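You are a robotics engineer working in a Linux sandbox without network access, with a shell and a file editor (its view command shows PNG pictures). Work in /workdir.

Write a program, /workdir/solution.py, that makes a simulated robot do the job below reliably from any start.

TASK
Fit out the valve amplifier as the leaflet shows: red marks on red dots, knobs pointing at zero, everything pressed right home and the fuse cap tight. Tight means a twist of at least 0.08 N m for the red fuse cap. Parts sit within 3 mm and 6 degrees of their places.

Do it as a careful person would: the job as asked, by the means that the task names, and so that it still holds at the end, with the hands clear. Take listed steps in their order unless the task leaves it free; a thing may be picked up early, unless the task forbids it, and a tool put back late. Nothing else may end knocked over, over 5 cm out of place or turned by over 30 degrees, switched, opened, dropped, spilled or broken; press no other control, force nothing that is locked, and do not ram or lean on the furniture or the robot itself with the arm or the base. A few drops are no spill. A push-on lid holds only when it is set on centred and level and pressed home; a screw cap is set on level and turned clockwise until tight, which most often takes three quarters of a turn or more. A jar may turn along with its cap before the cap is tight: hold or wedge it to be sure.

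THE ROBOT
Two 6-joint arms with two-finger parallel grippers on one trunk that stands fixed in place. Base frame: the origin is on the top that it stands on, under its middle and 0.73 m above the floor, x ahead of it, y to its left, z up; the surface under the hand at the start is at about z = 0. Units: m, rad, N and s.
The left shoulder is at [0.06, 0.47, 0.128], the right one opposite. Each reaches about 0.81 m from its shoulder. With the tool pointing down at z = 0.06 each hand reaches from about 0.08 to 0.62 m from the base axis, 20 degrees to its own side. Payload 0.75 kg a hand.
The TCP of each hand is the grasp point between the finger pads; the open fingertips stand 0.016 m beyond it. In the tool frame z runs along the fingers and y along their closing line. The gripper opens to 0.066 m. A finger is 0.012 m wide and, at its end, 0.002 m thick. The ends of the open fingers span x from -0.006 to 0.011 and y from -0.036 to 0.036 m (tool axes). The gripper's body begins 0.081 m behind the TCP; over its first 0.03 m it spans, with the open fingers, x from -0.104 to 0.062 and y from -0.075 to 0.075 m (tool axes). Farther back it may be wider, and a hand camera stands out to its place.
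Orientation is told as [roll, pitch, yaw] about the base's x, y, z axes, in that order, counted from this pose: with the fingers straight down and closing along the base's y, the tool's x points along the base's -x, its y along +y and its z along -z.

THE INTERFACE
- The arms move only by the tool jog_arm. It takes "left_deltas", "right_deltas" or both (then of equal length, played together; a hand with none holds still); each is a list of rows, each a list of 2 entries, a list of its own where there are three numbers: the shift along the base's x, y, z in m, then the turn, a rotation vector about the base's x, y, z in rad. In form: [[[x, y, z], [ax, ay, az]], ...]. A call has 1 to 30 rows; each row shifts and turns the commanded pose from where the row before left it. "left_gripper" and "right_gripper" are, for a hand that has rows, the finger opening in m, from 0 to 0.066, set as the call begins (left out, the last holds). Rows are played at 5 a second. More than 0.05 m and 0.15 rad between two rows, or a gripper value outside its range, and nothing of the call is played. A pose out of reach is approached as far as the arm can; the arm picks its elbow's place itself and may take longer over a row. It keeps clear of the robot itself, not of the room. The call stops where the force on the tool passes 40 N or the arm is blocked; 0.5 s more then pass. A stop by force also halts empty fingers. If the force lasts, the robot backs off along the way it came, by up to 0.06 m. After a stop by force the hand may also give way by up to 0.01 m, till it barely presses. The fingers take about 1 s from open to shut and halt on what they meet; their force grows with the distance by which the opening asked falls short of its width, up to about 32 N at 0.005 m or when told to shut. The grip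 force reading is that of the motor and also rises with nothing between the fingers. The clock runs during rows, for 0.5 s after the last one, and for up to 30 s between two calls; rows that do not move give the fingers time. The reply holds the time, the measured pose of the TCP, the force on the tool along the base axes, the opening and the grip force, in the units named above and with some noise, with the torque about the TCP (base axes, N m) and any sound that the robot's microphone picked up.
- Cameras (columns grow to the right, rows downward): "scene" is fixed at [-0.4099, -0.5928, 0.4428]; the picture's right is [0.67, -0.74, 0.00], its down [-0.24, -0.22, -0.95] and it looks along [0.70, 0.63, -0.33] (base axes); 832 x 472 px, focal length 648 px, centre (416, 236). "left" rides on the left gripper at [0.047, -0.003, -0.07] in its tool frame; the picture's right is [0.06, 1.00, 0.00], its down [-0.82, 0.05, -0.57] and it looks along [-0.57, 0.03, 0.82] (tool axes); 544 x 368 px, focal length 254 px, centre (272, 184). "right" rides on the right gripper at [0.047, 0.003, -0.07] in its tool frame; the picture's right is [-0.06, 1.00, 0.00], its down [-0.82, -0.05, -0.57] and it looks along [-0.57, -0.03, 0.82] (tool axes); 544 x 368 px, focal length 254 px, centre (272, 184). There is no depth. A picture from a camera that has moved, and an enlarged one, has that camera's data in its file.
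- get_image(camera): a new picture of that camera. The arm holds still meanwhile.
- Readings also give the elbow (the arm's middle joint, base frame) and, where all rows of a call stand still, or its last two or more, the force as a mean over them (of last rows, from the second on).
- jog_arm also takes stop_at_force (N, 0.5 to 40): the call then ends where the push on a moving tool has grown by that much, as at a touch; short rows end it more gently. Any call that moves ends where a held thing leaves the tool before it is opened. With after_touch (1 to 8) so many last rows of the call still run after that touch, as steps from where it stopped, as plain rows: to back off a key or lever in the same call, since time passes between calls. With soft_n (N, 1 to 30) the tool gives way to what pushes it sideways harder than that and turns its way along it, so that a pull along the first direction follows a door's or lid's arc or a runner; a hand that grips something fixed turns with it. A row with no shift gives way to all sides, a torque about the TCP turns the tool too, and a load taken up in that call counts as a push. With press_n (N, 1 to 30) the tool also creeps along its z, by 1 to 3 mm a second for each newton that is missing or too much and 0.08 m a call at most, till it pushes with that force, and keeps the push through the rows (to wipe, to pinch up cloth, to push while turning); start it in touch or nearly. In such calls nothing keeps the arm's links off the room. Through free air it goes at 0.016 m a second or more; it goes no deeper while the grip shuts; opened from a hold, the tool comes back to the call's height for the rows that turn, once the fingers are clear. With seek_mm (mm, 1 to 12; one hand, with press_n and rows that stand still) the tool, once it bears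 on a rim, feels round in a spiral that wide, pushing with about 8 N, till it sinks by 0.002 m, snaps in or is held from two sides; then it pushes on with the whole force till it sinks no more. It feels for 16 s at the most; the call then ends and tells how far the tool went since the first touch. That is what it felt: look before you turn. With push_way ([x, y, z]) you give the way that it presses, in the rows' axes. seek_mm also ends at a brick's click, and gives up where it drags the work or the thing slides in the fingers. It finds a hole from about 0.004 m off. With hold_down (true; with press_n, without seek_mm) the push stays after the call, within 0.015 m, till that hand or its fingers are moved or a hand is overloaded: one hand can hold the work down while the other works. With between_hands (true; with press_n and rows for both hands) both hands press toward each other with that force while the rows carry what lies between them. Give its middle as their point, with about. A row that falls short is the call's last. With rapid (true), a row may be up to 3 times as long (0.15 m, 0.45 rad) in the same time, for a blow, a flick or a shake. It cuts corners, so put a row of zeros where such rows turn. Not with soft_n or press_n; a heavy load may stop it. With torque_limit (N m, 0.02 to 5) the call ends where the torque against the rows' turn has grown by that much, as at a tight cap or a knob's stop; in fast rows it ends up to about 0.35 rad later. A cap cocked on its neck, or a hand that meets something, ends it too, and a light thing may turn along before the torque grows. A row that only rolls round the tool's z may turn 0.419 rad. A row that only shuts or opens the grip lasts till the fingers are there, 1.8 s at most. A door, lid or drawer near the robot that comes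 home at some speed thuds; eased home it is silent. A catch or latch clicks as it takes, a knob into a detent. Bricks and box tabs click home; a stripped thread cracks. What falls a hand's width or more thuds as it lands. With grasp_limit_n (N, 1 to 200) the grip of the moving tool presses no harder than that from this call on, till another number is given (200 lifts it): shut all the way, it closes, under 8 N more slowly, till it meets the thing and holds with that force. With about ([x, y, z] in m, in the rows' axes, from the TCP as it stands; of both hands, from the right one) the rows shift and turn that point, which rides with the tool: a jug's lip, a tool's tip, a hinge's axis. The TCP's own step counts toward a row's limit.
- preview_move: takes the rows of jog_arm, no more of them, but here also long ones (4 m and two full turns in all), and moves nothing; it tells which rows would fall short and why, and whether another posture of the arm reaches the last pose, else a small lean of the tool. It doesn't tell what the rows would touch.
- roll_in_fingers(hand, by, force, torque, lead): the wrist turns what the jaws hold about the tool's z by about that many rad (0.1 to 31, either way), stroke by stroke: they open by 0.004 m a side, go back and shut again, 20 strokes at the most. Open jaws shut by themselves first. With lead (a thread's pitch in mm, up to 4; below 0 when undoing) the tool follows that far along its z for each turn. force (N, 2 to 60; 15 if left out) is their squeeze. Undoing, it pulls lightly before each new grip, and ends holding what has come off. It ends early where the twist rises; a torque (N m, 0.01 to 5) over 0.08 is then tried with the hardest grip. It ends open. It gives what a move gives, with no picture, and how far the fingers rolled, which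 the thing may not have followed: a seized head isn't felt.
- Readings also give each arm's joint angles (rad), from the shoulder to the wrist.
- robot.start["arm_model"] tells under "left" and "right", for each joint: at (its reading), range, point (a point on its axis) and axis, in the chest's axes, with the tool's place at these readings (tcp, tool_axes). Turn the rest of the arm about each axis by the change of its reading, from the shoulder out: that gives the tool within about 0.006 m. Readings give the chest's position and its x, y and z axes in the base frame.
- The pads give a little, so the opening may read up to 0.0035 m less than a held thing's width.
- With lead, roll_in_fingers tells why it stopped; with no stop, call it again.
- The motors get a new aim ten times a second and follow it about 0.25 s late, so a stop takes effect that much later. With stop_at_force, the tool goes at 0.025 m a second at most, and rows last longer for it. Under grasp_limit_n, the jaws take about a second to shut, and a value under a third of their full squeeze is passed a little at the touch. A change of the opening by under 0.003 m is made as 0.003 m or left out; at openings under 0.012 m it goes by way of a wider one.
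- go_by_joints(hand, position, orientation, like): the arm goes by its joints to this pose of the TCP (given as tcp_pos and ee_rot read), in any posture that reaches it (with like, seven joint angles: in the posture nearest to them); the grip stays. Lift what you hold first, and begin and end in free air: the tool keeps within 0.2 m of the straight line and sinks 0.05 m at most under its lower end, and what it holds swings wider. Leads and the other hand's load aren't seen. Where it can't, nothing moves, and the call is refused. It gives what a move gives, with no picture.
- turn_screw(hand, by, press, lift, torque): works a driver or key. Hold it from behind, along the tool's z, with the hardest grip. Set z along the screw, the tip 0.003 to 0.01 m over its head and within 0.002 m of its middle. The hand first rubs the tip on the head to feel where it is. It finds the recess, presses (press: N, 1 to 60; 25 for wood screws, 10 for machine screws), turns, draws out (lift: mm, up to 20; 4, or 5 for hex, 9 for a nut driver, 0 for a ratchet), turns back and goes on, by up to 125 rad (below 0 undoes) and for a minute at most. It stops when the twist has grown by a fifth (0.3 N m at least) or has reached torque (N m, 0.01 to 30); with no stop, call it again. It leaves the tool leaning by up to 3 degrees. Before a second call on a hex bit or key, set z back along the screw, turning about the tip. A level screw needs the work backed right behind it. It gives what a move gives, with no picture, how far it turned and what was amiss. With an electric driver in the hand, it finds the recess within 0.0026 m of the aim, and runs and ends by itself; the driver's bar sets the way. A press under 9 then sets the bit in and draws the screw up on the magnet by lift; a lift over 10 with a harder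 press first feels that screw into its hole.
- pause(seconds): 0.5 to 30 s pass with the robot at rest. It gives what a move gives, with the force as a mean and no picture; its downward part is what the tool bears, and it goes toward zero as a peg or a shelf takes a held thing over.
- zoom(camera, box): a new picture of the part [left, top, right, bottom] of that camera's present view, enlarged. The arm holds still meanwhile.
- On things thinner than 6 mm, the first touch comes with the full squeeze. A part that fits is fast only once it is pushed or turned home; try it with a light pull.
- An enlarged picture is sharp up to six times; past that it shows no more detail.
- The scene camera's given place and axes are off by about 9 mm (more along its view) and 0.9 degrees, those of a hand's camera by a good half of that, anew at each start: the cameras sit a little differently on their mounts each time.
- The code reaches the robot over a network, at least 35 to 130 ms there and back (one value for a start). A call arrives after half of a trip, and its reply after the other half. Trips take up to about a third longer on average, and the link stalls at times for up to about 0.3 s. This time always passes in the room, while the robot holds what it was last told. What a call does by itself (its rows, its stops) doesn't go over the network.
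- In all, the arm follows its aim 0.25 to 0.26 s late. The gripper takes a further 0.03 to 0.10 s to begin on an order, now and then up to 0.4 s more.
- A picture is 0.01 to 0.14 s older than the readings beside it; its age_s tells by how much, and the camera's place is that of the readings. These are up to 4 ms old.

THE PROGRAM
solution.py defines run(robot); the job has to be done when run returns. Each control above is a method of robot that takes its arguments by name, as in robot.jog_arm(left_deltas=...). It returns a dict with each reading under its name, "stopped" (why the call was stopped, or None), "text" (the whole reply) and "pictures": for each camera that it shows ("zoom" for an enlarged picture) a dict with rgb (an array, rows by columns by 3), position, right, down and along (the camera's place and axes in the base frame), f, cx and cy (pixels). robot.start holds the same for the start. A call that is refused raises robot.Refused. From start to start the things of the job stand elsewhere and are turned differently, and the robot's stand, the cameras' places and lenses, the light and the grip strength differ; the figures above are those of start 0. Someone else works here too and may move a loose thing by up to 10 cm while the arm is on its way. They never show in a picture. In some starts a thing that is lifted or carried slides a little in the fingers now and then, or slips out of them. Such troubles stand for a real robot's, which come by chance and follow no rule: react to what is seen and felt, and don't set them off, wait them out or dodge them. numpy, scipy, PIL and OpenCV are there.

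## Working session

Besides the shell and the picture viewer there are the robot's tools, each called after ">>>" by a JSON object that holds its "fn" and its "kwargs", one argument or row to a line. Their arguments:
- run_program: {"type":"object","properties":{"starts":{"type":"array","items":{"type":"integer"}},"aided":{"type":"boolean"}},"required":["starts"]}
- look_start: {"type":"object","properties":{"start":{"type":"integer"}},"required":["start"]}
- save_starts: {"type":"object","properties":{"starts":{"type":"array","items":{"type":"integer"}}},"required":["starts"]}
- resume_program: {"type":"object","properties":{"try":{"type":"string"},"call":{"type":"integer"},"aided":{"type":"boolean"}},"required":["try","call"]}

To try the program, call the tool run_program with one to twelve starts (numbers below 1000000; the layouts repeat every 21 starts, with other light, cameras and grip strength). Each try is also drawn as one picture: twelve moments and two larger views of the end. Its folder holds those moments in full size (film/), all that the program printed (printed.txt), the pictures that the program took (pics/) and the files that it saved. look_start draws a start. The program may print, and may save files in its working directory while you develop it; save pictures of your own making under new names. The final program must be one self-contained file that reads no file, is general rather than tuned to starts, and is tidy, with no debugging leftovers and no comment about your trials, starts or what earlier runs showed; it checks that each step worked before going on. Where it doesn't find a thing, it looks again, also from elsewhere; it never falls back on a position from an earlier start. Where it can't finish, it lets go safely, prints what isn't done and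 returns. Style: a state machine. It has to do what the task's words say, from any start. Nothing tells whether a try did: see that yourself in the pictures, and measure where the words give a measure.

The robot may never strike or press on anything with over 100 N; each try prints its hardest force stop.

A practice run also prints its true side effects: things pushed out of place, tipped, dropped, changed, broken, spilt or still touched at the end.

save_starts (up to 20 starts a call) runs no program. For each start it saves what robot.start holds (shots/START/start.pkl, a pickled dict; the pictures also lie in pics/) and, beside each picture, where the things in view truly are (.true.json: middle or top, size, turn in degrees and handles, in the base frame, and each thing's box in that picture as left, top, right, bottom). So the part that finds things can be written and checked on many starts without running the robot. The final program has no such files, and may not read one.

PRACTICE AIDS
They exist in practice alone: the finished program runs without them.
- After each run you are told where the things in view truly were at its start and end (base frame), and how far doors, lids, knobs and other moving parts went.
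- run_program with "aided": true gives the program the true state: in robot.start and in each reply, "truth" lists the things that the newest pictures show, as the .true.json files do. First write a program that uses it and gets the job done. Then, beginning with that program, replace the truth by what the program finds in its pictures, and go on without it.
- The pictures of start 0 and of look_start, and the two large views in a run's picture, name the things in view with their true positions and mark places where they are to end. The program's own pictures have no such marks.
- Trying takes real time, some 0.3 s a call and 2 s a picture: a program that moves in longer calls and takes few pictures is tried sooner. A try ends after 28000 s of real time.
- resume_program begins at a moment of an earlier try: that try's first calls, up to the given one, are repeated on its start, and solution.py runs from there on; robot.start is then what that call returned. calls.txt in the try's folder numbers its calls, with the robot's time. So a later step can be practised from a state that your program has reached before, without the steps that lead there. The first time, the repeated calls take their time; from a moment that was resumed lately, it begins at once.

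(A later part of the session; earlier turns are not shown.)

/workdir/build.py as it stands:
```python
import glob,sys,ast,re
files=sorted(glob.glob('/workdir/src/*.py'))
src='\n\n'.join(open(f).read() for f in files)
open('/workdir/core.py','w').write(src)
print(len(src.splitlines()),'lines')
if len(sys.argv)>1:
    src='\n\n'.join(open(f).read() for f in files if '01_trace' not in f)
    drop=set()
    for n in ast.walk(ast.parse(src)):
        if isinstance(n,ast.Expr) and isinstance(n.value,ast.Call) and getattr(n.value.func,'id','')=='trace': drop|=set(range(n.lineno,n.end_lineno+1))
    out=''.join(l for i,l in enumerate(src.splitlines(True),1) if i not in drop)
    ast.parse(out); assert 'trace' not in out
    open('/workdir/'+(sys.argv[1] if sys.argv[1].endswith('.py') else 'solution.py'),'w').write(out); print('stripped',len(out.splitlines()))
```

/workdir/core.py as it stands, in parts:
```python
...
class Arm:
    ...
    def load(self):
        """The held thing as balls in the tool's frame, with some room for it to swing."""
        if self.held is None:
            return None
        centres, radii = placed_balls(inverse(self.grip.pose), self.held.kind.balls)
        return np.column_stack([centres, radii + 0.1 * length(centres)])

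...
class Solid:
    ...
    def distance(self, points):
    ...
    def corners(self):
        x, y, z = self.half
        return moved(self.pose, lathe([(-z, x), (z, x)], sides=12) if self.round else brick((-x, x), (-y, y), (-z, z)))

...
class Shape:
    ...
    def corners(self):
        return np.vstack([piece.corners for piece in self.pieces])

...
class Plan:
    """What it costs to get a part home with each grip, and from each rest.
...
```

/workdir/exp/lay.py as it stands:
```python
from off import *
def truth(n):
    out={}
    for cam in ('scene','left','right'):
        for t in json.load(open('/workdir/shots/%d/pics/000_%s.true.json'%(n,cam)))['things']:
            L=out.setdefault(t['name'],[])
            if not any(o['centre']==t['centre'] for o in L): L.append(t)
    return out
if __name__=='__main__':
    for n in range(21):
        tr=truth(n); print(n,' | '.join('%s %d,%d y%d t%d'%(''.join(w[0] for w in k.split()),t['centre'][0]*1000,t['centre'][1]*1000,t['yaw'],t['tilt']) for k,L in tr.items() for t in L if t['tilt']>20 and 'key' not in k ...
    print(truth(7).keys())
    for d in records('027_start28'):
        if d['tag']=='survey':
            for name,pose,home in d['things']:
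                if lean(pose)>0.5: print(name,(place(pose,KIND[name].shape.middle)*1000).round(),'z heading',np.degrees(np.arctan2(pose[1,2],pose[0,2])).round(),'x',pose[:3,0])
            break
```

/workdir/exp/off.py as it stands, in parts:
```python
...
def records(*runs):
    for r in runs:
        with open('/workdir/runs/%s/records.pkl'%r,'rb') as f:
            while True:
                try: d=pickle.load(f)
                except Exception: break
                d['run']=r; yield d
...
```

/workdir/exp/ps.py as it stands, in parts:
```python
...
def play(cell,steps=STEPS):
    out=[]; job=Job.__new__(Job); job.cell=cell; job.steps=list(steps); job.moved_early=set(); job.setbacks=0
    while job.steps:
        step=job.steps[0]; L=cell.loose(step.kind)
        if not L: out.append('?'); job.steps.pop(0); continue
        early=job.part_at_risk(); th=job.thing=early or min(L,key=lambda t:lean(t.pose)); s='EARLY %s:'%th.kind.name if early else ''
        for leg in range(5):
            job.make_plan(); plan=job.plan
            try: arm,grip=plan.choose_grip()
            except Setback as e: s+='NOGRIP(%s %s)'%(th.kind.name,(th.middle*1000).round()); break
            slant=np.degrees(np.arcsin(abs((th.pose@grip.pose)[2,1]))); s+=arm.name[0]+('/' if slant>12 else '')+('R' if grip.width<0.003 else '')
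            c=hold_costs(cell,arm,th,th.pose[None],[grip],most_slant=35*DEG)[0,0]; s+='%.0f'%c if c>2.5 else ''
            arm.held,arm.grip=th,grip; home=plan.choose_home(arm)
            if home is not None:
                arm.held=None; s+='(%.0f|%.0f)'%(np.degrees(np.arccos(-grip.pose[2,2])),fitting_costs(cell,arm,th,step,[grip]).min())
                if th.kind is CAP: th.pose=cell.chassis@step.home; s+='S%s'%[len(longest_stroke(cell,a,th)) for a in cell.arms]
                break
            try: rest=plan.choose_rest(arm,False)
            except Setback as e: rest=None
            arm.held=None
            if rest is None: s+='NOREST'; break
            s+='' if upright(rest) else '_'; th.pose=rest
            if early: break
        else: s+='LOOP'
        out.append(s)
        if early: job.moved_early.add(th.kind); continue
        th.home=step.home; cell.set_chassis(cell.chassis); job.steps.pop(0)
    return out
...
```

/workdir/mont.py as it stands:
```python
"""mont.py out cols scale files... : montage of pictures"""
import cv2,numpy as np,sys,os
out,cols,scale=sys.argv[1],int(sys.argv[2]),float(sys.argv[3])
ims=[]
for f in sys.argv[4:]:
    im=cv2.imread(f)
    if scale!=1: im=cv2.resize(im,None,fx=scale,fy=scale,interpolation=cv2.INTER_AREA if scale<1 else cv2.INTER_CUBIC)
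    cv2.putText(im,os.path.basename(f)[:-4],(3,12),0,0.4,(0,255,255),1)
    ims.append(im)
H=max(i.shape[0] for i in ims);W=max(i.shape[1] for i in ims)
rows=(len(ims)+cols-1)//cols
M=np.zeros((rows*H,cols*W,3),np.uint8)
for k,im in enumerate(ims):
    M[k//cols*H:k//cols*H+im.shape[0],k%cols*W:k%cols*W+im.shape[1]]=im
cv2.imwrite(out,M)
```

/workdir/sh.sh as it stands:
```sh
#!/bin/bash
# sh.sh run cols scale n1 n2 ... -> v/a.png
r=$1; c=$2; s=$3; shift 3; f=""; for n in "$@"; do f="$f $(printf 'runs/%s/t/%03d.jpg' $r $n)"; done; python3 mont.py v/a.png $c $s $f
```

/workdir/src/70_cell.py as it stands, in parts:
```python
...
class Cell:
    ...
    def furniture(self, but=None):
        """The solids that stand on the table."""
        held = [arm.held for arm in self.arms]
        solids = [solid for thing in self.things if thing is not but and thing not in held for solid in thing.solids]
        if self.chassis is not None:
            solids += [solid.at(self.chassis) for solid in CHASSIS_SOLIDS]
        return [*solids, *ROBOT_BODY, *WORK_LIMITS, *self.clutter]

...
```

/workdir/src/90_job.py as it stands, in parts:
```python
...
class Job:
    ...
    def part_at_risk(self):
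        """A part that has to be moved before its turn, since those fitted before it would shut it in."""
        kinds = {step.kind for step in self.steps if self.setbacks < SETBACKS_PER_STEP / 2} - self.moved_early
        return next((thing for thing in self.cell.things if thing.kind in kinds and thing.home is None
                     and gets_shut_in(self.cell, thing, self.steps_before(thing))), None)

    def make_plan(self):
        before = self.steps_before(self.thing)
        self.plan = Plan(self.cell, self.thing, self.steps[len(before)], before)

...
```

```bash
cd /workdir && cat src/64_finding.py src/60_looking.py
```

```text
# ------------------------------------------------------------------------------------------------
# Finding things anywhere on the table: spots of the right colour and size, then fits of the shape
# ------------------------------------------------------------------------------------------------

MAP_CELL = 4 * MM
MAP_XS, MAP_YS = np.arange(-0.04, 0.66, MAP_CELL), np.arange(-0.54, 0.54, MAP_CELL)
# What there is to find, look-alikes together. The leaflet leans on a board at the table's far side.
INVENTORY = [(LEAFLET,), (GUARD,), (VALVE_BLOCK,), (FUSE_BLOCK,), (CAPACITOR,), (CAP,),
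             (LARGE_KNOB, SMALL_KNOB), (SMALL_VALVE, SMALL_VALVE, LARGE_VALVE), (FUSE,)]
FAR_SIDE = np.array([[0.6, y, 0] for y in (0.05, -0.15, 0.25)])


def seen_from_above(view, height):
    """The view's log colours on a level map, less the table's, and where the map is seen."""
    pixels = view.project(plane(MAP_XS, MAP_YS, height))
    logs, shown = sample(view.logs(1.2), pixels), view.shows_well(pixels)
    table = np.median(logs[shown], axis=0) if shown.any() else 0
    return (logs - table) * shown[..., None], np.float32(shown)


def likely_spots(views, look, radius, height, count):
    """The points at that height round which a patch of that radius has the look most."""
    total, weight = 0.0, 0.5
    for view in views:
        logs, shown = seen_from_above(view, height)
        channel = logs @ np.float32(LOOKS[look])
        (inner, cover), (outer, wide_cover) = ([cv2.GaussianBlur(image, (0, 0), share * radius / MAP_CELL)
                                                for image in (channel, shown)] for share in (0.6, 1.6))
        total = total + inner - cover * outer / (wide_cover + 1e-6)
        weight = weight + cover
    response = total / weight
    peaks = (response == cv2.dilate(response, np.ones((int(radius / MAP_CELL) * 2 + 3,) * 2))) & (response > 0.05)
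    return plane(MAP_XS, MAP_YS, height)[peaks][np.argsort(-response[peaks])[:count]]


def shares_shown(views, thing):
    points = moved(thing.pose, thing.kind.balls[:, :3])
    return np.array([view.shows_well(view.project(points)).mean() for view in views])


def best_views(views, thing):
    """The views that show most of a thing."""
    shares = shares_shown(views, thing)
    ranks = shares - 0.3 * np.array([length(place(view.pose) - thing.middle) for view in views])
    count, least = (len(views), 0.02) if thing.kind is LEAFLET else (3, max(0.6 * shares.max(), 0.1))
    return [views[index] for index in np.argsort(-ranks)[:count] if shares[index] > least]


def rescored(views, kind, fit, odds=1.0):
    """The fit, scored in each view by itself, since the views do not quite agree. It counts less if half hidden."""
    thing = Thing(kind, fit.pose)
    if fit.score <= FAINT_FIT or kind is LEAFLET:
        return fit
    fits = [fit_resting([view], thing, (2.5 * MM, 1.5 * MM), 2 * MM) for view in views]
    score = np.average([each.score for each in fits], weights=[each.amount.sum() + 1e-9 for each in fits])
    return Fit(fit.pose, score * odds * min(0.4 + shares_shown(views, thing).max(), 1))


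def candidates(views, bare_views, kind, things, earlier):
    """Yields fits of a kind of thing wherever there may be one: where one was, in a block, or at a likely spot."""
    for thing in earlier:
        if thing.kind is kind:
            near = best_views(views if floor_under(thing) > 0 else bare_views, thing)
            yield rescored(near, kind, fit_resting(near, thing, WIDE_REACHES[:3])) if near else Fit(thing.pose, FAIR_FIT)
    guesses = []
    for rest in kind.stances:
        if rest.floor > 0:
            guesses += [(0, hole, rest, 4 * MM, views) for hole in holes_for(kind, things)]
        else:
            height, count = place(rest.pose, kind.shape.middle)[2], int(np.clip(1.2 / kind.size, 4, 26))
            spots = FAR_SIDE if kind is LEAFLET else likely_spots(bare_views, *kind.spot, height, count)
            guesses += [(rank, spot, rest, 0.008 + kind.size / 4, bare_views) for rank, spot in enumerate(spots)]
    for _, point, rest, radius, usable in sorted(guesses, key=lambda guess: guess[0]):
        near = best_views(usable, Thing(kind, on_table(*point[:2], 0) @ rest.pose))
        if near:
            yield rescored(near, kind, find_near(near, kind, point, radius, [rest], max(2.5 * MM, radius / 12)), rest.odds)


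def identify(kinds, finder, refuted):
    """Finds one thing, with its score, for each of some kinds that may look alike, each at a place of its own.

    finder(kind) yields fits. A fit counts less where a close look has refuted such a thing.
    """
    places, options = [], {}
    for kind in dict.fromkeys(kinds):
        for fit in finder(kind):
            middle = Thing(kind, fit.pose).middle
            fit.score *= 0.6 ** sum(wrong.kind is kind and length(wrong.middle - middle) < kind.size / 3 for wrong in refuted)
            index = next((i for i, other in enumerate(places) if length(other - middle) < kind.size / 3), len(places))
            places += [middle] * (index == len(places))
            options[kind, index] = max(options.get((kind, index), fit), fit, key=lambda option: option.score)
            if len(kinds) == 1 and kind is not LEAFLET and fit.score > PLAIN_FIT:
                break
    fits = [[options.get((kind, index), Fit(None)) for index in range(len(places))] for kind in kinds]
    scores = np.reshape([[fit.score for fit in row] for row in fits], (len(kinds), len(places)))
    trace("identify", kinds=kinds, scores=scores, places=places)
    return [(Thing(kinds[row], fits[row][column].pose), scores[row, column])
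            for row, column in zip(*linear_sum_assignment(scores, True))]


def find_clutter(views):
    """Boxes round what stands out from the table in all views; what is broad is taken to be tall."""
    maps = [seen_from_above(view, 0.008) for view in views]
    strange = np.min([np.where(shown > 0, np.abs(logs).max(-1), np.inf) for logs, shown in maps], 0)
    occupied, solids = np.uint8(np.isfinite(strange) & (strange > 0.5)), []
    for breadth, height in ((0.012, 0.035), (0.06, 0.15)):
        disc = cv2.getStructuringElement(cv2.MORPH_ELLIPSE, (round(breadth / MAP_CELL),) * 2)
        patches = cv2.morphologyEx(occupied, cv2.MORPH_OPEN, disc, borderValue=0)
        for contour in cv2.findContours(patches, cv2.RETR_EXTERNAL, cv2.CHAIN_APPROX_SIMPLE)[0]:
            middle, sides, angle = cv2.minAreaRect(contour)
            x, y = np.array([MAP_XS[0], MAP_YS[0]]) + MAP_CELL * np.array(middle)
            solids.append(Solid(on_table(x, y, angle * DEG), (*(MAP_CELL * (np.array(sides) + 1) / 2), height)))
    return solids


def take_stock(views, known, earlier, refuted):
    """The things that the views show beside the known ones, and boxes round whatever else is there.

    A part that shows but faintly is listed too, since it gets a close look before it is taken.
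    """
    things, bare_views = list(known), views
    for group in INVENTORY:
        kinds = list(group)
        for thing in known:
            if thing.kind in kinds:
                kinds.remove(thing.kind)
        finder = partial(candidates, views, bare_views, things=things, earlier=earlier)
        found = identify(kinds, finder, refuted) if kinds else []
        plain = [solid.corners for thing, score in found if score >= FAIR_FIT for solid in thing.solids]
        bare_views = [view.without(plain) for view in bare_views]
        things += [thing for thing, score in found if score >= (FAINT_FIT if thing.kind.holds else FAIR_FIT)]
    return things, find_clutter(bare_views)
# ------------------------------------------------------------------------------------------------
# Where to look from, and finding out how the arms and cameras truly sit
# ------------------------------------------------------------------------------------------------

# Things are looked at this far above the picture's middle, where the fingers are not in the way.
SIGHT_LINE = turn("x", 23 * DEG)


def vantages(arm, target, distances, tilts, azimuths=circle(12), rolls=circle(12)):
    """Postures in reach that look at the target, with the distance, tilt and azimuth of each."""
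    distance, tilt, azimuth, roll = grid(distances, tilts, azimuths, rolls)
    cameras = (shift(target) @ pointing(azimuth, tilt, roll) @ shift(-distance[:, None] * UP)
               @ inverse(SIGHT_LINE))
    joints = arm.solve(cameras @ inverse(arm.mount), margin=0.06)
    good = np.isfinite(joints[:, 0])
    return joints[good], distance[good], tilt[good], azimuth[good]


def in_sight(arm, joints, points):
    """For each posture, which points show in the picture beside the open fingers."""
    local = moved(inverse(tool_pose(arm.side, joints) @ arm.mount), points)
    across, down = np.moveaxis(local[..., :2] / np.maximum(local[..., 2:], 1e-3), -1, 0)
    inside = (np.abs(across) < 0.98) & (np.abs(down) < 0.67)
    return inside & ((down < -0.24) | (np.abs(across - 0.04) < 0.26 + 0.3 * np.maximum(down, 0)))


def calibrate(arms, sightings, chassis):
    """Fits the joints' offsets and the cameras' mounts to sightings of the chassis.

    A sighting is a view and the camera's pose in the chassis frame. The chassis lies flat on the
    table and stays put from one sighting to the next, but for a jump when someone moves it.
    Returns how far each sighting disagrees, in mm.
    """
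    mounts = [arm.given_mount for arm in arms]
    owners = np.array([arms.index(view.arm) for view, _ in sightings])
    motors = np.array([view.motors for view, _ in sightings])
    seen = inverse(np.array([camera for _, camera in sightings])) @ shift(UP * PLATE)
    level = shift(UP * PLATE)
    weights = np.array([1, 1, 1, 0.25, 0.25, 0.25]) / MM
    spread = np.tile([0.05, 0.02, 0.02, 0.06, 0.04, 0.06, 0.004, 0.004, 0.008, 0.012, 0.012, 0.012], len(arms))

    def plates(x):
        poses = np.empty_like(seen)
        for index, (arm, own) in enumerate(zip(arms, x.reshape(-1, 12))):
            mine = owners == index
            poses[mine] = tool_pose(arm.side, motors[mine] + own[:6]) @ mounts[index] @ motion(own[6:]) @ seen[mine]
        return inverse(chassis @ level) @ poses

    def misses(x, scale):
        errors = numbers(plates(x)) * weights
        groups = [errors[:, 2:5]] + [(errors[step:] - errors[:-step])[:, [0, 1, 5]] / 2 for step in (1, 2, 3)]
        softened = [group / (1 + (group ** 2).sum(1, keepdims=True) / scale ** 2) ** 0.45 for group in groups]
        return np.concatenate([group.ravel() / 0.4 for group in softened] + [x / spread])

    x = np.zeros(12 * len(arms))
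    for scale in (30, 8, 3, 1.5):
        x = least_squares(misses, x, x_scale=spread, args=(scale,), method="lm").x
    for arm, mount, own in zip(arms, mounts, x.reshape(-1, 12)):
        arm.offsets, arm.mount = own[:6], mount @ motion(own[6:])
    return length((numbers(plates(x)) * weights)[:, 2:5])
```

```bash
cd /workdir/exp;  (timeout 560 python3 ps.py 0 11 10 > /tmp/ps_a.txt 2>&1 & timeout 560 python3 ps.py 11 21 10 > /tmp/ps_b.txt 2>&1; wait); cat /tmp/ps_a.txt /tmp/ps_b.txt | cut -c1-250
```

```text
0 l(60|2) ll(15|0) l(15|0) ll(8|1) r(30|1) r(7|1)S[4, 50] ll(7|2) ll(7|1) r(22|1) 21s 221MB
1 ll(15|0) ll(15|0) l(15|0) ll(15|2) r(30|1) r(0|1)S[15, 50] l(15|1) l(7|1) rl(23|0) 18s 221MB
2 ll(15|0) l3l(15|0) ll(15|0) l/4l(22|5) ? r(0|1)S[11, 50] l(30|2) l(7|1) r(45|1) 27s 288MB
3 l3l(15|0) ll(15|0) l(15|0) l/3l(22|5) ? r(0|1)S[9, 50] NOGRIP(large knob [-36.  84.  10.]) r(7|1) rl(23|0) 34s 362MB
4 l(15|0) ll(15|0) ll(15|0) ll(22|5) r(30|1) r(22|1)S[11, 50] l(15|1) l(0|1) rl(23|0) 24s 362MB
5 l(15|0) l(15|0) l(15|0) ll(8|1) ? r(8|1)S[16, 50] l(15|1) l(7|1) rR_l(22|1) 17s 362MB
6 l(15|0) l3l(15|0) l(15|0) ll_r(45|3) r(30|1) r(0|1)S[9, 50] l(0|1) l(7|1) r3l(30|0) 38s 362MB
7 l(15|0) ll(15|0) l/l(15|0) ll(15|2) r(30|1) ? l(15|1) r(38|2) rl(23|0) 20s 362MB
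8 ll(15|0) ll(15|0) ll(15|0) l/3l(22|5) r(30|1) r(0|1)S[10, 50] l(0|1) r(30|1) rl(23|0) 27s 362MB
9 l(15|0) l4l(15|0) l(15|0) ll(15|2) r(30|1) r(30|1)S[12, 50] l(0|1) r(7|1) rl(15|0) 31s 364MB
10 l(15|0) l(15|0) l(15|0) ll(15|1) r(30|1) r(0|1)S[13, 50] l(15|1) l(0|1) rl(15|0) 19s 364MB
11 l(30|1) l/3l(23|1) ll(15|1) lr_r3(30|5) r(30|1) r(22|1)S[15, 18] ll(7|1) l(22|1) r4(75|3) 45s 288MB
12 l(15|0) l(15|0) ll(15|0) l/6_r(45|3) ? r(0|1)S[9, 50] l(15|1) r(7|1) rR3_l(38|2) 30s 288MB
13 l(60|2) l4_ll(15|0) l(15|0) l3l(15|1) r(30|1) r(0|1)S[12, 50] rr(15|1) r(0|1) rl(15|0) 34s 374MB
14 l(15|1) NOGRIP(small valve [ 17. 267.  16.]) l/5l(15|0) l/4l(15|1) ? r(15|1)S[4, 50] ll(15|2) l(15|1) r(75|3) 32s 374MB
15 l(60|2) l3l(15|1) ll(23|1) ll_r4(30|5) r(30|1) r(15|1)S[1, 50] r(22|1) r(22|1) rR_r(22|1) 49s 374MB
16 ll(15|0) l3l(15|0) l(15|0) ll(15|2) ? r(0|1)S[13, 50] ll(0|1) l(22|1) rR_rl(15|0) 27s 374MB
17 l(15|0) ll(15|0) ll(15|0) ll(22|5) r(30|1) r(23|1)S[11, 50] l(7|1) l(7|1) rl(23|0) 27s 374MB
18 l(15|1) ll(15|0) ll(15|0) r3_ll(15|1) ? rl(0|1)S[50, 1] l(23|1) ll(0|1) rr(15|0) 40s 374MB
19 l(15|0) l/3l(15|0) l3l(15|0) r3_r(45|3) ? r(7|1)S[15, 50] l3l(0|1) l(0|1) rl(23|0) 29s 374MB
20 l(15|0) ll(15|0) ll(15|0) l/5l(8|1) l(23|1) r(15|2)S[50, 5] l(0|1) l(15|1) r(68|3) 32s 374MB
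```

```bash
cd /workdir && cp bak/src_0420/74_planning.py src/74_planning.py && diff bak/src_0420/90_job.py src/90_job.py | head -100; diff bak/src_0420/70_cell.py src/70_cell.py; cd exp; python3 - <<'E'
from lay import *
import collections
names=collections.Counter()
for n in range(21):
    tr=truth(n)
    o=[]
    for k,L in tr.items():
        names[k]+=1
        if 'key' in k or k not in ('small valve','large valve','blue can capacitor','red fuse cap','large cream knob','small cream knob','valve guard','beech valve block','beech fuse block','ceramic fuse','leaflet','amplifier chassis'):
            o+= [(k[:8],[round(x,2) for x in t['centre'][:2]]) for t in L]
    print(n,o)
print(names)
E
```

```text
41a42
>         self.moved_early = set()
96c97
<         if self.fumbles >= 3 and not cell.holder and self.thing in cell.loose(self.steps[0].kind):
---
>         if self.fumbles >= 3 and not cell.holder and self.thing in cell.things:
101c102
<             self.plan = Plan(cell, self.thing, self.steps[0])
---
>             self.make_plan()
106c107
<         self.thing = things[cell.varied(np.array([0.2 * lean(thing.pose) for thing in things])).argmin()]
---
>         self.thing = self.part_at_risk() or things[cell.varied(np.array([0.2 * lean(thing.pose) for thing in things])).argmin()]
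108a110,122
>     def steps_before(self, thing):
>         return list(itertools.takewhile(lambda step: step.kind is not thing.kind, self.steps))
> 
>     def part_at_risk(self):
>         """A part that has to be moved before its turn, since those fitted before it would shut it in."""
>         kinds = {step.kind for step in self.steps if self.setbacks < SETBACKS_PER_STEP / 2} - self.moved_early
>         return next((thing for thing in self.cell.things if thing.kind in kinds and thing.home is None
>                      and gets_shut_in(self.cell, thing, self.steps_before(thing))), None)
> 
>     def make_plan(self):
>         before = self.steps_before(self.thing)
>         self.plan = Plan(self.cell, self.thing, self.steps[len(before)], before)
> 
110,111c124,125
<         cell, thing = self.cell, self.thing
<         blocks = cell.loose(VALVE_BLOCK) if thing.kind in PLUG_INS and not upright(thing.pose) else []
---
>         cell, thing, kind = self.cell, self.thing, self.thing.kind
>         blocks = cell.loose(VALVE_BLOCK) if kind in PLUG_INS and not upright(thing.pose) else []
114c128
<         if thing.kind is not self.steps[0].kind:
---
>         if thing.kind is not kind:
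116c130
<         if thing.kind.shape.marks:
---
>         if kind.shape.marks:
119c133
<             raise Setback(f"the mark of the {thing.kind.name} does not show")
---
>             raise Setback(f"the mark of the {kind.name} does not show")
123c137
<         self.plan = Plan(self.cell, self.thing, self.steps[0])
---
>         self.make_plan()
141a156,159
>         if self.plan.waits:
>             self.moved_early.add(self.thing.kind)
>             self.setbacks = 0
>             return State.CHOOSE
49a50,55
>     def after(self, steps):
>         """The cell with the parts of these steps in their places, too."""
>         future = copy.copy(self)
>         future.things = self.things + [Thing(step.kind, self.chassis @ step.home, step.home) for step in steps]
>         return future
> 
0 [('green do', [0.36, -0.4])]
1 [('green do', [0.41, -0.35])]
2 [('green do', [0.36, -0.4]), ('purple d', [0.36, -0.45]), ('black ke', [0.22, -0.45])]
3 [('green do', [0.36, -0.4])]
4 [('green do', [0.36, -0.4])]
5 [('orange d', [0.41, -0.46]), ('blue dot', [0.41, -0.51]), ('purple d', [0.41, -0.4]), ('black ke', [0.27, -0.45]), ('black ke', [0.27, -0.51]), ('black ke', [0.27, -0.4]), ('green do', [0.41, -0.35])]
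6 [('green do', [0.41, -0.4])]
7 [('green do', [0.36, -0.4])]
8 [('green do', [0.36, -0.4])]
9 [('green do', [0.36, -0.4]), ('purple d', [0.36, -0.45])]
10 [('green do', [0.41, -0.35]), ('black ke', [0.27, -0.4])]
11 [('green do', [0.36, -0.4]), ('purple d', [0.36, -0.45]), ('black ke', [0.22, -0.45])]
12 [('green do', [0.41, -0.4]), ('purple d', [0.41, -0.45])]
13 [('green do', [0.36, -0.4])]
14 [('green do', [0.36, -0.4]), ('purple d', [0.36, -0.45]), ('black ke', [0.22, -0.45])]
15 []
16 [('green do', [0.36, -0.4]), ('purple d', [0.36, -0.45]), ('black ke', [0.22, -0.45])]
17 [('green do', [0.36, -0.4]), ('purple d', [0.36, -0.45])]
18 [('green do', [0.36, -0.4])]
19 [('green do', [0.36, -0.4])]
20 []
Counter({'amplifier chassis': 21, 'small valve': 21, 'large valve': 21, 'blue can capacitor': 21, 'valve guard': 21, 'beech fuse block': 20, 'beech valve block': 20, 'leaflet': 20, 'red fuse cap': 19, 'large cream knob': 19, 'green dotted key': 19, 'small cream knob': 19, 'ceramic fuse': 11, 'purple dotted key': 8, 'black key': 6, 'orange dotted key': 1, 'blue dotted key': 1})
```

```bash
cd /workdir && mkdir -p bak/early && cp src/90_job.py src/70_cell.py bak/early/ && cp bak/src_0420/90_job.py src/90_job.py && cp bak/src_0420/70_cell.py src/70_cell.py && python3 build.py && cd exp && python3 - <<'E'
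s=open('/workdir/exp/ps.py').read()
s=s.replace("early=job.part_at_risk();","early=None;").replace("job.make_plan(); plan=job.plan","plan=Plan(cell,th,step)")
open('/workdir/exp/ps.py','w').write(s)
E
python3 - <<'E'
import h2,glob,re
from h2 import *
core.trace=lambda *a,**k:None
for d in sorted(glob.glob('/workdir/runs/029*')+glob.glob('/workdir/runs/030*')):
    L=open(d+'/log.txt').read()
    for m in list(re.finditer(r'\[(\d+)\|\d+\] survey',L))[:2]:
        try: j=pickle.load(open(d+'/cp/%s.pkl'%m[1],'rb'))
        except Exception as e: continue
        cell=j.cell; o=[]
        known=cell.furniture()[:-len(cell.clutter)] if cell.clutter else []
        for s in cell.clutter:
            c=s.corners.mean(0)
            if c[1]>-0.33: 
                o.append('(%.2f,%.2f) %dx%dx%d d%d'%(c[0],c[1],*(np.array(s.half)*[2000,2000,1000]),1000*min(k.distance(np.array([c+[0,0,0.01]]))[0] for k in known)))
        print(d[-11:],m[1],len(cell.clutter),' '.join(o))
E
```

```text
2932 lines
029_start45 111 9 (0.44,0.12) 9x9x35 d10 (0.45,0.02) 15x15x35 d9 (0.45,-0.01) 12x24x35 d10 (0.46,-0.04) 12x12x35 d11 (0.46,-0.06) 9x9x35 d10 (0.46,-0.10) 16x40x35 d12
029_start45 690 6 (0.54,0.26) 28x16x35 d17 (0.46,-0.10) 9x9x35 d14 (0.47,-0.13) 12x24x35 d12 (0.42,-0.16) 12x32x35 d10
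029_start46 113 10 (0.43,0.11) 12x52x35 d11
029_start47 113 10 (0.50,0.36) 12x28x35 d14 (0.50,0.32) 12x12x35 d13 (0.51,-0.12) 18x20x35 d16
029_start48 115 7 (0.22,0.52) 15x15x35 d58 (0.42,0.25) 12x12x35 d9 (0.48,0.20) 9x9x35 d10 (0.49,-0.13) 65x19x35 d11 (0.51,-0.21) 12x15x35 d16
029_start49 116 9 (0.42,0.08) 12x48x35 d10 (0.42,-0.11) 16x64x35 d12
029_start49 331 10 (0.41,0.12) 9x9x35 d7 (0.42,0.03) 16x72x35 d11 (0.42,-0.09) 72x16x35 d12 (0.39,-0.17) 9x9x35 d19 (0.35,-0.17) 20x18x35 d20
029_start50 114 13 (0.22,0.52) 9x9x35 d59 (0.25,0.52) 32x23x35 d82 (0.46,0.12) 12x12x35 d9 (0.47,-0.05) 15x96x35 d9 (0.47,-0.14) 15x15x35 d8
029_start51 112 11 (0.22,0.51) 22x44x35 d53 (0.45,0.18) 9x9x35 d10 (0.45,0.15) 12x32x35 d9 (0.46,0.09) 12x44x35 d9 (0.46,0.03) 12x44x35 d10 (0.47,-0.06) 52x16x35 d11 (0.45,-0.23) 20x44x35 d15 (0.47,-0.28) 12x36x35 d18
029_start51 356 7 (0.46,0.10) 12x28x35 d9 (0.46,0.03) 12x48x35 d10 (0.47,-0.07) 19x96x35 d13 (0.45,-0.25) 20x61x35 d17 (0.45,-0.32) 20x32x35 d13
029_start52 117 7 (0.46,0.24) 9x9x35 d10 (0.40,0.24) 12x32x35 d10 (0.50,-0.03) 15x48x35 d16
029_start52 387 10 (0.41,0.24) 9x9x35 d11 (0.46,0.22) 9x9x35 d11
029_start53 113 8 (0.45,0.00) 9x9x35 d12
029_start54 113 15 (0.23,0.52) 12x12x35 d60 (0.44,0.09) 9x9x35 d9 (0.44,0.04) 9x9x35 d9 (0.45,-0.06) 15x15x35 d9 (0.45,-0.10) 12x36x35 d9 (0.57,-0.27) 19x52x35 d13
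029_start54 622 10 (0.64,0.27) 12x28x35 d14 (0.43,0.14) 12x28x35 d10 (0.44,0.09) 12x24x35 d10 (0.44,0.05) 12x12x35 d10 (0.50,-0.22) 12x15x35 d14 (0.55,-0.22) 12x20x35 d18
030_start55 116 9 (0.40,0.12) 14x44x35 d9 (0.41,0.07) 20x12x35 d15 (0.47,-0.28) 9x9x35 d11
030_start55 459 11 (0.47,0.11) 9x9x35 d11 (0.41,0.12) 52x16x35 d11 (0.41,0.08) 9x9x35 d11 (0.41,-0.11) 9x9x35 d10
030_start56 112 9 (0.23,0.53) 18x20x35 d69 (0.40,0.04) 12x36x35 d9 (0.48,-0.30) 9x9x35 d11
030_start56 571 6 (0.22,0.51) 48x56x35 d51 (0.40,0.05) 12x24x35 d9 (0.41,-0.02) 12x72x35 d12 (0.47,-0.27) 15x15x35 d16
030_start57 113 10 (0.22,0.53) 9x9x35 d62 (0.49,-0.16) 16x52x35 d13
030_start57 911 6 
030_start58 116 7 
030_start59 116 11 (0.22,0.52) 35x43x35 d57 (0.40,0.29) 28x36x35 d31 (0.41,0.25) 15x15x35 d47 (0.45,-0.10) 12x32x35 d12
030_start59 323 10 (0.45,-0.14) 12x24x35 d10
030_start60 113 11 (0.43,-0.27) 18x18x35 d14
030_start61 111 9 (0.23,0.53) 23x35x35 d67 (0.21,0.52) 18x20x35 d40 (0.38,0.02) 12x40x35 d9
030_start62 112 9 (0.24,0.53) 9x9x35 d77 (0.12,0.29) 11x24x35 d11
030_start62 617 9 
030_start63 112 12 (0.22,0.52) 40x60x35 d50 (0.51,0.25) 9x9x35 d13 (0.42,0.03) 12x12x35 d10 (0.42,-0.03) 12x12x35 d9 (0.42,-0.06) 15x15x35 d11 (0.44,-0.24) 9x9x35 d12
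030_start63 179 10 (0.24,0.53) 15x18x35 d75 (0.49,0.29) 36x16x35 d13 (0.42,0.02) 12x12x35 d13 (0.42,-0.04) 14x60x35 d10
030_start64 110 11 (0.36,0.42) 9x9x35 d10 (0.50,0.39) 12x36x35 d13 (0.50,0.33) 15x15x35 d12
030_start64 676 15 (0.57,0.42) 12x12x35 d73 (0.52,0.38) 29x29x35 d31 (0.49,0.29) 9x9x35 d10 (0.39,0.23) 12x68x35 d14 (0.52,-0.29) 23x12x35 d11 (0.50,-0.32) 9x9x35 d16
```

```bash
cd /workdir && cat src/40_space.py
```

```text
# ------------------------------------------------------------------------------------------------
# Free space. The robot is a set of balls, everything else a set of boxes and cylinders.
# ------------------------------------------------------------------------------------------------

# Balls as x, y, z and radius in the tool's frame; a finger's y counts from its pad.
FINGER_BALLS = MM * np.array([
    [-1.5, 1, 14, 2.5], [6.5, 1, 14, 2.5], [-2, 2.5, 6, 4], [7, 2.5, 6, 4], [-5, 5.5, -5, 6], [9, 5.5, -5, 6],
    [-9, 9.5, -18, 9], [12, 9.5, -18, 9], [-13, 13, -33, 12], [15, 13, -33, 12],
    [-16, 17, -50, 14], [18, 17, -50, 14], [0, 20, -64, 16]])
HAND_BALLS = MM * np.array(
    [[x, y, -99, 22] for x in (-7, 9) for y in (-58, -30, 0, 30, 58)]
    + [[-93, y, -98, 15] for y in (-14, 14)]
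    + [[51, 0, -73, 12], [35, 0, -80, 12], [-45, 0, -115, 24], [-82, -14, -123, 30], [-82, 14, -123, 30],
       [0, 0, -135, 36], [0, 0, -170, 42], [0, 0, -205, 50]])
FOREARM_BALLS = MM * np.array([[0, 0, z, 38] for z in (0, 50, 100, 150, 200, 250)])


@dataclass
class Solid:
    """A box about the middle of its pose or, if round, a cylinder along its z."""
    pose: np.ndarray
    half: tuple
    round: bool = False

    def distance(self, points):
        local = np.abs((points - place(self.pose)) @ self.pose[:3, :3])
        if self.round:
            excess = np.stack([np.hypot(local[..., 0], local[..., 1]) - self.half[0],
                               local[..., 2] - self.half[2]], -1)
        else:
            excess = local - self.half
        return length(np.maximum(excess, 0)) + np.minimum(excess.max(-1), 0)

    def at(self, pose):
        return Solid(pose @ self.pose, self.half, self.round)

    @property
    def corners(self):
        x, y, z = self.half
        return moved(self.pose, lathe([(-z, x), (z, x)], sides=12) if self.round else brick((-x, x), (-y, y), (-z, z)))

    def balls(self):
        """Small balls that stand for the solid when it is carried."""
        points = np.stack(grid(*(np.linspace(-half, half, int(half / 0.02) + 2) for half in self.half)), -1)
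        if self.round:
            points[:, :2] *= self.half[0] / np.maximum(length(points[:, :2]), self.half[0])[:, None]
        return np.column_stack([moved(self.pose, points), np.full(len(points), 3 * MM)])


def box(low, high):
    low, high = np.array(low, float), np.array(high, float)
    return Solid(shift((low + high) / 2), tuple((high - low) / 2))


def cylinder(radius, bottom, top, x=0.0, y=0.0):
    return Solid(shift([x, y, (bottom + top) / 2]), (radius, radius, (top - bottom) / 2), True)


def rod(start, end, radius):
    way = np.subtract(end, start)
    pose = shift(start) @ turn("z", np.arctan2(way[1], way[0])) @ turn("y", np.arctan2(length(way[:2]), way[2]))
    return cylinder(radius, 0, length(way)).at(pose)


TABLE = box([-2, -2, -1], [2, 2, 0])
ROBOT_BODY = [cylinder(0.055, 0, 0.09), rod([0, 0, 0.05], [-0.22, 0, 0.75], 0.035),
              *(cylinder(radius, 0, top, *shoulder_of(side)[:2]) for side in SIDES.values()
                for radius, top in ((0.113, 0.095), (0.06, 0.2)))]
WORK_LIMITS = [box([0.70, -2, 0], [2, 2, 2]), box([-2, 0.62, 0], [2, 2, 2])]


def gripper_balls(gap):
    finger = FINGER_BALLS + [0, gap / 2, 0, 0]
    return np.vstack([finger, finger * [1, -1, 1, 1], HAND_BALLS])


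def placed_balls(poses, balls):
    return moved(poses, balls[:, :3]), balls[:, 3]


def clearance(centres, radii, solids):
    """The least distance between balls (... x n x 3) and solids."""
    least = np.full(centres.shape[:-2], np.inf)
    flat = centres.reshape(-1, *centres.shape[-2:])
    if not len(flat):
        return least
    low, high = flat.min(0), flat.max(0)
    middles, reach = (low + high) / 2, length(high - low) / 2 + radii + 0.05
    for solid in solids:
        near = solid.distance(middles) < reach
        if near.any():
            least = np.minimum(least, (solid.distance(centres[..., near, :]) - radii[near]).min(-1))
    return np.minimum(least, 0.05)


def arm_clearance(arm, joints, solids, gap, load=None):
    """The least distance of an arm, and of the balls of its load, from the solids."""
    frames = link_poses(arm.side, joints)
    balls = gripper_balls(gap) if load is None else np.vstack([gripper_balls(gap), load])
    groups = [placed_balls(frames[6], balls), placed_balls(frames[2], FOREARM_BALLS)]
    centres, radii = zip(*groups)
    return clearance(np.concatenate(centres, -2), np.concatenate(radii), solids)


def arm_solids(arm, joints):
    """An arm as an obstacle for the other one."""
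    frames = link_poses(arm.side, joints)
    hand = [box([-0.03, -0.08, -0.125], [0.035, 0.08, -0.07]), box([-0.11, -0.04, -0.155], [0, 0.04, -0.095]),
            box([0.02, -0.015, -0.09], [0.065, 0.015, -0.06]), cylinder(0.05, -0.24, -0.11),
            box([-0.025, -arm.gap / 2 - 0.032, -0.07], [0.027, arm.gap / 2 + 0.032, -0.02]),
            box([-0.014, -arm.gap / 2 - 0.016, -0.02], [0.017, arm.gap / 2 + 0.016, 0.016])]
    return ([solid.at(frames[6]) for solid in hand]
            + [rod(place(frames[1]), place(frames[2]), 0.07), rod(place(frames[2]), place(frames[3]), 0.045)])


def sampled(path, step=0.03):
    legs = [np.linspace(a, b, int(np.abs(b - a).max() / step) + 2) for a, b in zip(path, path[1:])]
    return np.vstack(legs)


def travel(first, last):
    """A measure of the time between two postures."""
    return length((last - first) * [1.5, 1.5, 1.2, 0.7, 0.8, 0.6])


def drawn_in(joints, share):
    """The posture with the wrist drawn up and toward the shoulder, the hand leaning as before."""
    change = share * (np.array([-0.45, 1.5]) - joints[1:3])
    return joints + [0, change[0], change[1], 0, -change.sum() * np.cos(joints[3]), 0]


def explore(arm, start, goal, free, random):
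    """A free joint path found by growing a tree from each end, or None."""
    trees = [[start]], [[goal]]
    for attempt in range(400):
        own, other = trees[attempt % 2], trees[1 - attempt % 2]
        scatter = random.normal(size=6) * [0.3, 0.2, 0.25, 0.6, 0.4, 0.8] * random.uniform(0.1, 1.2) ** 2
        aim = arm.within_range(drawn_in(own[random.integers(len(own))][-1], random.uniform(0, 0.8) ** 2) + scatter)
        branch, meeting = (min(tree, key=lambda twig: travel(twig[-1], aim)) for tree in (own, other))
        if free([branch[-1], aim]):
            own.append([*branch, aim])
            if free([aim, meeting[-1]]):
                path = (own[-1] + meeting[::-1])[::-1 if attempt % 2 else 1]
                for index in range(len(path) - 2, 0, -1):
                    if free([path[index - 1], path[index + 1]]):
                        del path[index]
    return None


def routes(arm, goal, solids, gap, load, random):
    """Yields free joint paths from where the arm is to the goal, each with the pace that suits it."""
    start = arm.joints
    ends = arm_clearance(arm, np.array([start, goal]), solids, gap, load) - 1.5 * MM

    def free(path):
        joints = sampled(path)
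        needed = np.minimum(ends[0] + 2 * margin * travel(start, joints), ends[1] + 2 * margin * travel(goal, joints))
        return all(np.all(arm_clearance(arm, joints[::step], solids, gap, load) >= np.minimum(needed[::step], margin))
                   for step in (6, 1))

    options = [[]] + [[drawn_in((start + goal) / 2, share)] for share in (0.3, 0.6, 1.0)]
    options += [[drawn_in(start, a), drawn_in(goal, b)] for a in (0.2, 0.5, 1.0) for b in (0.2, 0.5, 1.0)]
    paths = sorted((np.array([start, *arm.within_range(np.reshape(option, (-1, 6))), goal]) for option in options),
                   key=lambda path: travel(path[:-1], path[1:]).sum())
    for margin, pace in ((0.02, 1.0), (0.009, 0.4)):
        yield from ((path[1:], pace) for path in itertools.islice(filter(free, paths), 2))
        path = explore(arm, start, goal, free, random)
        if path is not None:
            yield path[1:], 0.6 * pace
```

```bash
cd /workdir/exp && cat off.py | head -60; python3 - <<'E'
from off import *
for r in ['030_start55','030_start56']:
    d=[d for d in records(r) if d['tag']=='survey'][0]; print(d['n'])
E
cd /workdir; ./sh.sh 030_start55 3 0.8 1 2 3 4 5 6
```

```text
import sys; sys.path[:0]=['/workdir','/workdir/exp']
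from core import *
import pickle, time, json, glob
from PIL import Image
np.set_printoptions(precision=2,suppress=True,linewidth=200)
class FakeRobot:
    def __init__(s,start): s.start=start
def arms_for(start):
    link=Link(FakeRobot(start)); return link,{n:Arm(link,n) for n in SIDES}
def save(name,im): Image.fromarray(np.clip(im,0,255).astype(np.uint8)).save('/workdir/v/'+name)
def sheet(name,ims,cols,scale=1.0):
    ims=[cv2.resize(np.clip(i,0,255).astype(np.uint8),None,fx=scale,fy=scale,interpolation=cv2.INTER_AREA if scale<1 else cv2.INTER_CUBIC) for i in ims]
    h=max(i.shape[0] for i in ims); w=max(i.shape[1] for i in ims); rows=-(-len(ims)//cols)
    o=np.zeros((rows*h,cols*w,3),np.uint8)
    for k,i in enumerate(ims): o[k//cols*h:k//cols*h+i.shape[0],k%cols*w:k%cols*w+i.shape[1]]=i
    save(name,o)
def dots(im,px,col=(255,0,255),r=1):
    for p in np.reshape(px,(-1,2)):
        if np.abs(p).max()<5000: cv2.circle(im,(int(p[0]*16),int(p[1]*16)),int(r*16),col,-1 if r<=1.5 else 1,cv2.LINE_AA,4)
def text(im,t,y=14,col=(255,255,0)): cv2.putText(im,str(t),(3,y),cv2.FONT_HERSHEY_SIMPLEX,0.5,col,1,cv2.LINE_AA)
def u8(v): return np.ascontiguousarray(np.clip(v.rgb,0,255).astype(np.uint8))
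class _A:
    def __init__(s,n): s.name=n; s.side=SIDES[n]
def unpack(d):
    v=View.__new__(View); v.__dict__.update(d); v.rgb=d['rgb'].astype(np.float32); v.arm=_A(d['name']); v.smoothed={}; v.inner=cv2.erode(v.free,np.ones((7,7),np.uint8),borderValue=0); return v
def load(path): return [unpack(d) for d in pickle.load(open(path,'rb'))]
def rect(v,T,xr,yr,ppm=6,gamma=0.7,gridstep=5):
    """plane z=0 of pose T, mm ranges; x right, y up"""
    xs=np.arange(xr[0]*ppm,xr[1]*ppm)/ppm; ys=np.arange(yr[1]*ppm,yr[0]*ppm,-1)/ppm
    im=sample(v.rgb,v.project(moved(T,plane(xs*MM,ys*MM,0.0))),cv2.INTER_CUBIC)
    im=np.ascontiguousarray(np.clip(255*(np.clip(im,0,255)/255)**gamma*1.1,0,255).astype(np.uint8)); o=im.copy()
    for x in range(-300,300,gridstep):
        if xr[0]<x<xr[1]:
            c=int((x-xr[0])*ppm); cv2.line(o,(c,0),(c,im.shape[0]),(0,255,255) if x%(2*gridstep)==0 else (0,120,160),1)
            if x%(2*gridstep)==0: cv2.putText(im,str(x),(c+1,10),0,0.35,(255,255,0),1,cv2.LINE_AA); cv2.putText(o,str(x),(c+1,10),0,0.35,(255,255,0),1,cv2.LINE_AA)
        if yr[0]<x<yr[1]:
            c=int((yr[1]-x)*ppm); cv2.line(o,(0,c),(im.shape[1],c),(0,255,255) if x%(2*gridstep)==0 else (0,120,160),1)
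            if x%(2*gridstep)==0: cv2.putText(im,str(x),(1,c-1),0,0.35,(255,255,0),1,cv2.LINE_AA); cv2.putText(o,str(x),(1,c-1),0,0.35,(255,255,0),1,cv2.LINE_AA)
    return cv2.addWeighted(im,0.7,o,0.3,0)

COL={'dark':(0,255,0),'bright':(0,200,255),'red':(255,255,0),'blue':(255,255,0),'wood':(0,80,255),'cream':(255,0,255),'any':(255,0,255)}
def overlay(v,pieces,pose,floor=-1,im=None,gamma=0.75):
    if im is None: im=np.ascontiguousarray((255*(v.rgb/255)**gamma).astype(np.uint8))
    L=outline(v,pieces,pose,1.5*MM,floor=floor)
    for p,o in zip(L.pixels,L.owners): dots(im,p,COL[pieces[o].look],0.7)
    return im
def records(*runs):
    for r in runs:
        with open('/workdir/runs/%s/records.pkl'%r,'rb') as f:
            while True:
                try: d=pickle.load(f)
                except Exception: break
                d['run']=r; yield d
KIND={k.name:k for k in (SMALL_VALVE,LARGE_VALVE,CAPACITOR,FUSE,CAP,LARGE_KNOB,SMALL_KNOB,GUARD,VALVE_BLOCK,FUSE_BLOCK,LEAFLET)}
def n6(pose): x=numbers(pose); return np.r_[x[:3]*1000,np.degrees(x[3:])].round(1)
def crop(v,im,pts,pad=0.25,size=360):
    p=v.project(pts); lo,hi=p.min(0),p.max(0); c=(lo+hi)/2; h=(hi-lo).max()*(0.5+pad); s=size/(2*h)
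    M=np.float32([[s,0,size/2-s*c[0]],[0,s,size/2-s*c[1]]]); return cv2.warpAffine(im,M,(size,size),flags=cv2.INTER_CUBIC),M
def closeup(v,shape,pose,floor=-1,size=360,label='',pieces=None,gamma=0.7):
    im,M=crop(v,(255*(v.rgb/255)**gamma).astype(np.uint8),moved(pose,shape.corners),0.12,size); pieces=pieces or shape.pieces
[1, 2, 3, 4, 5, 6, 7, 8, 9, 10, 11, 12, 13]
[1, 2, 3, 4, 5, 6, 7, 8, 9, 10, 11, 12]
```

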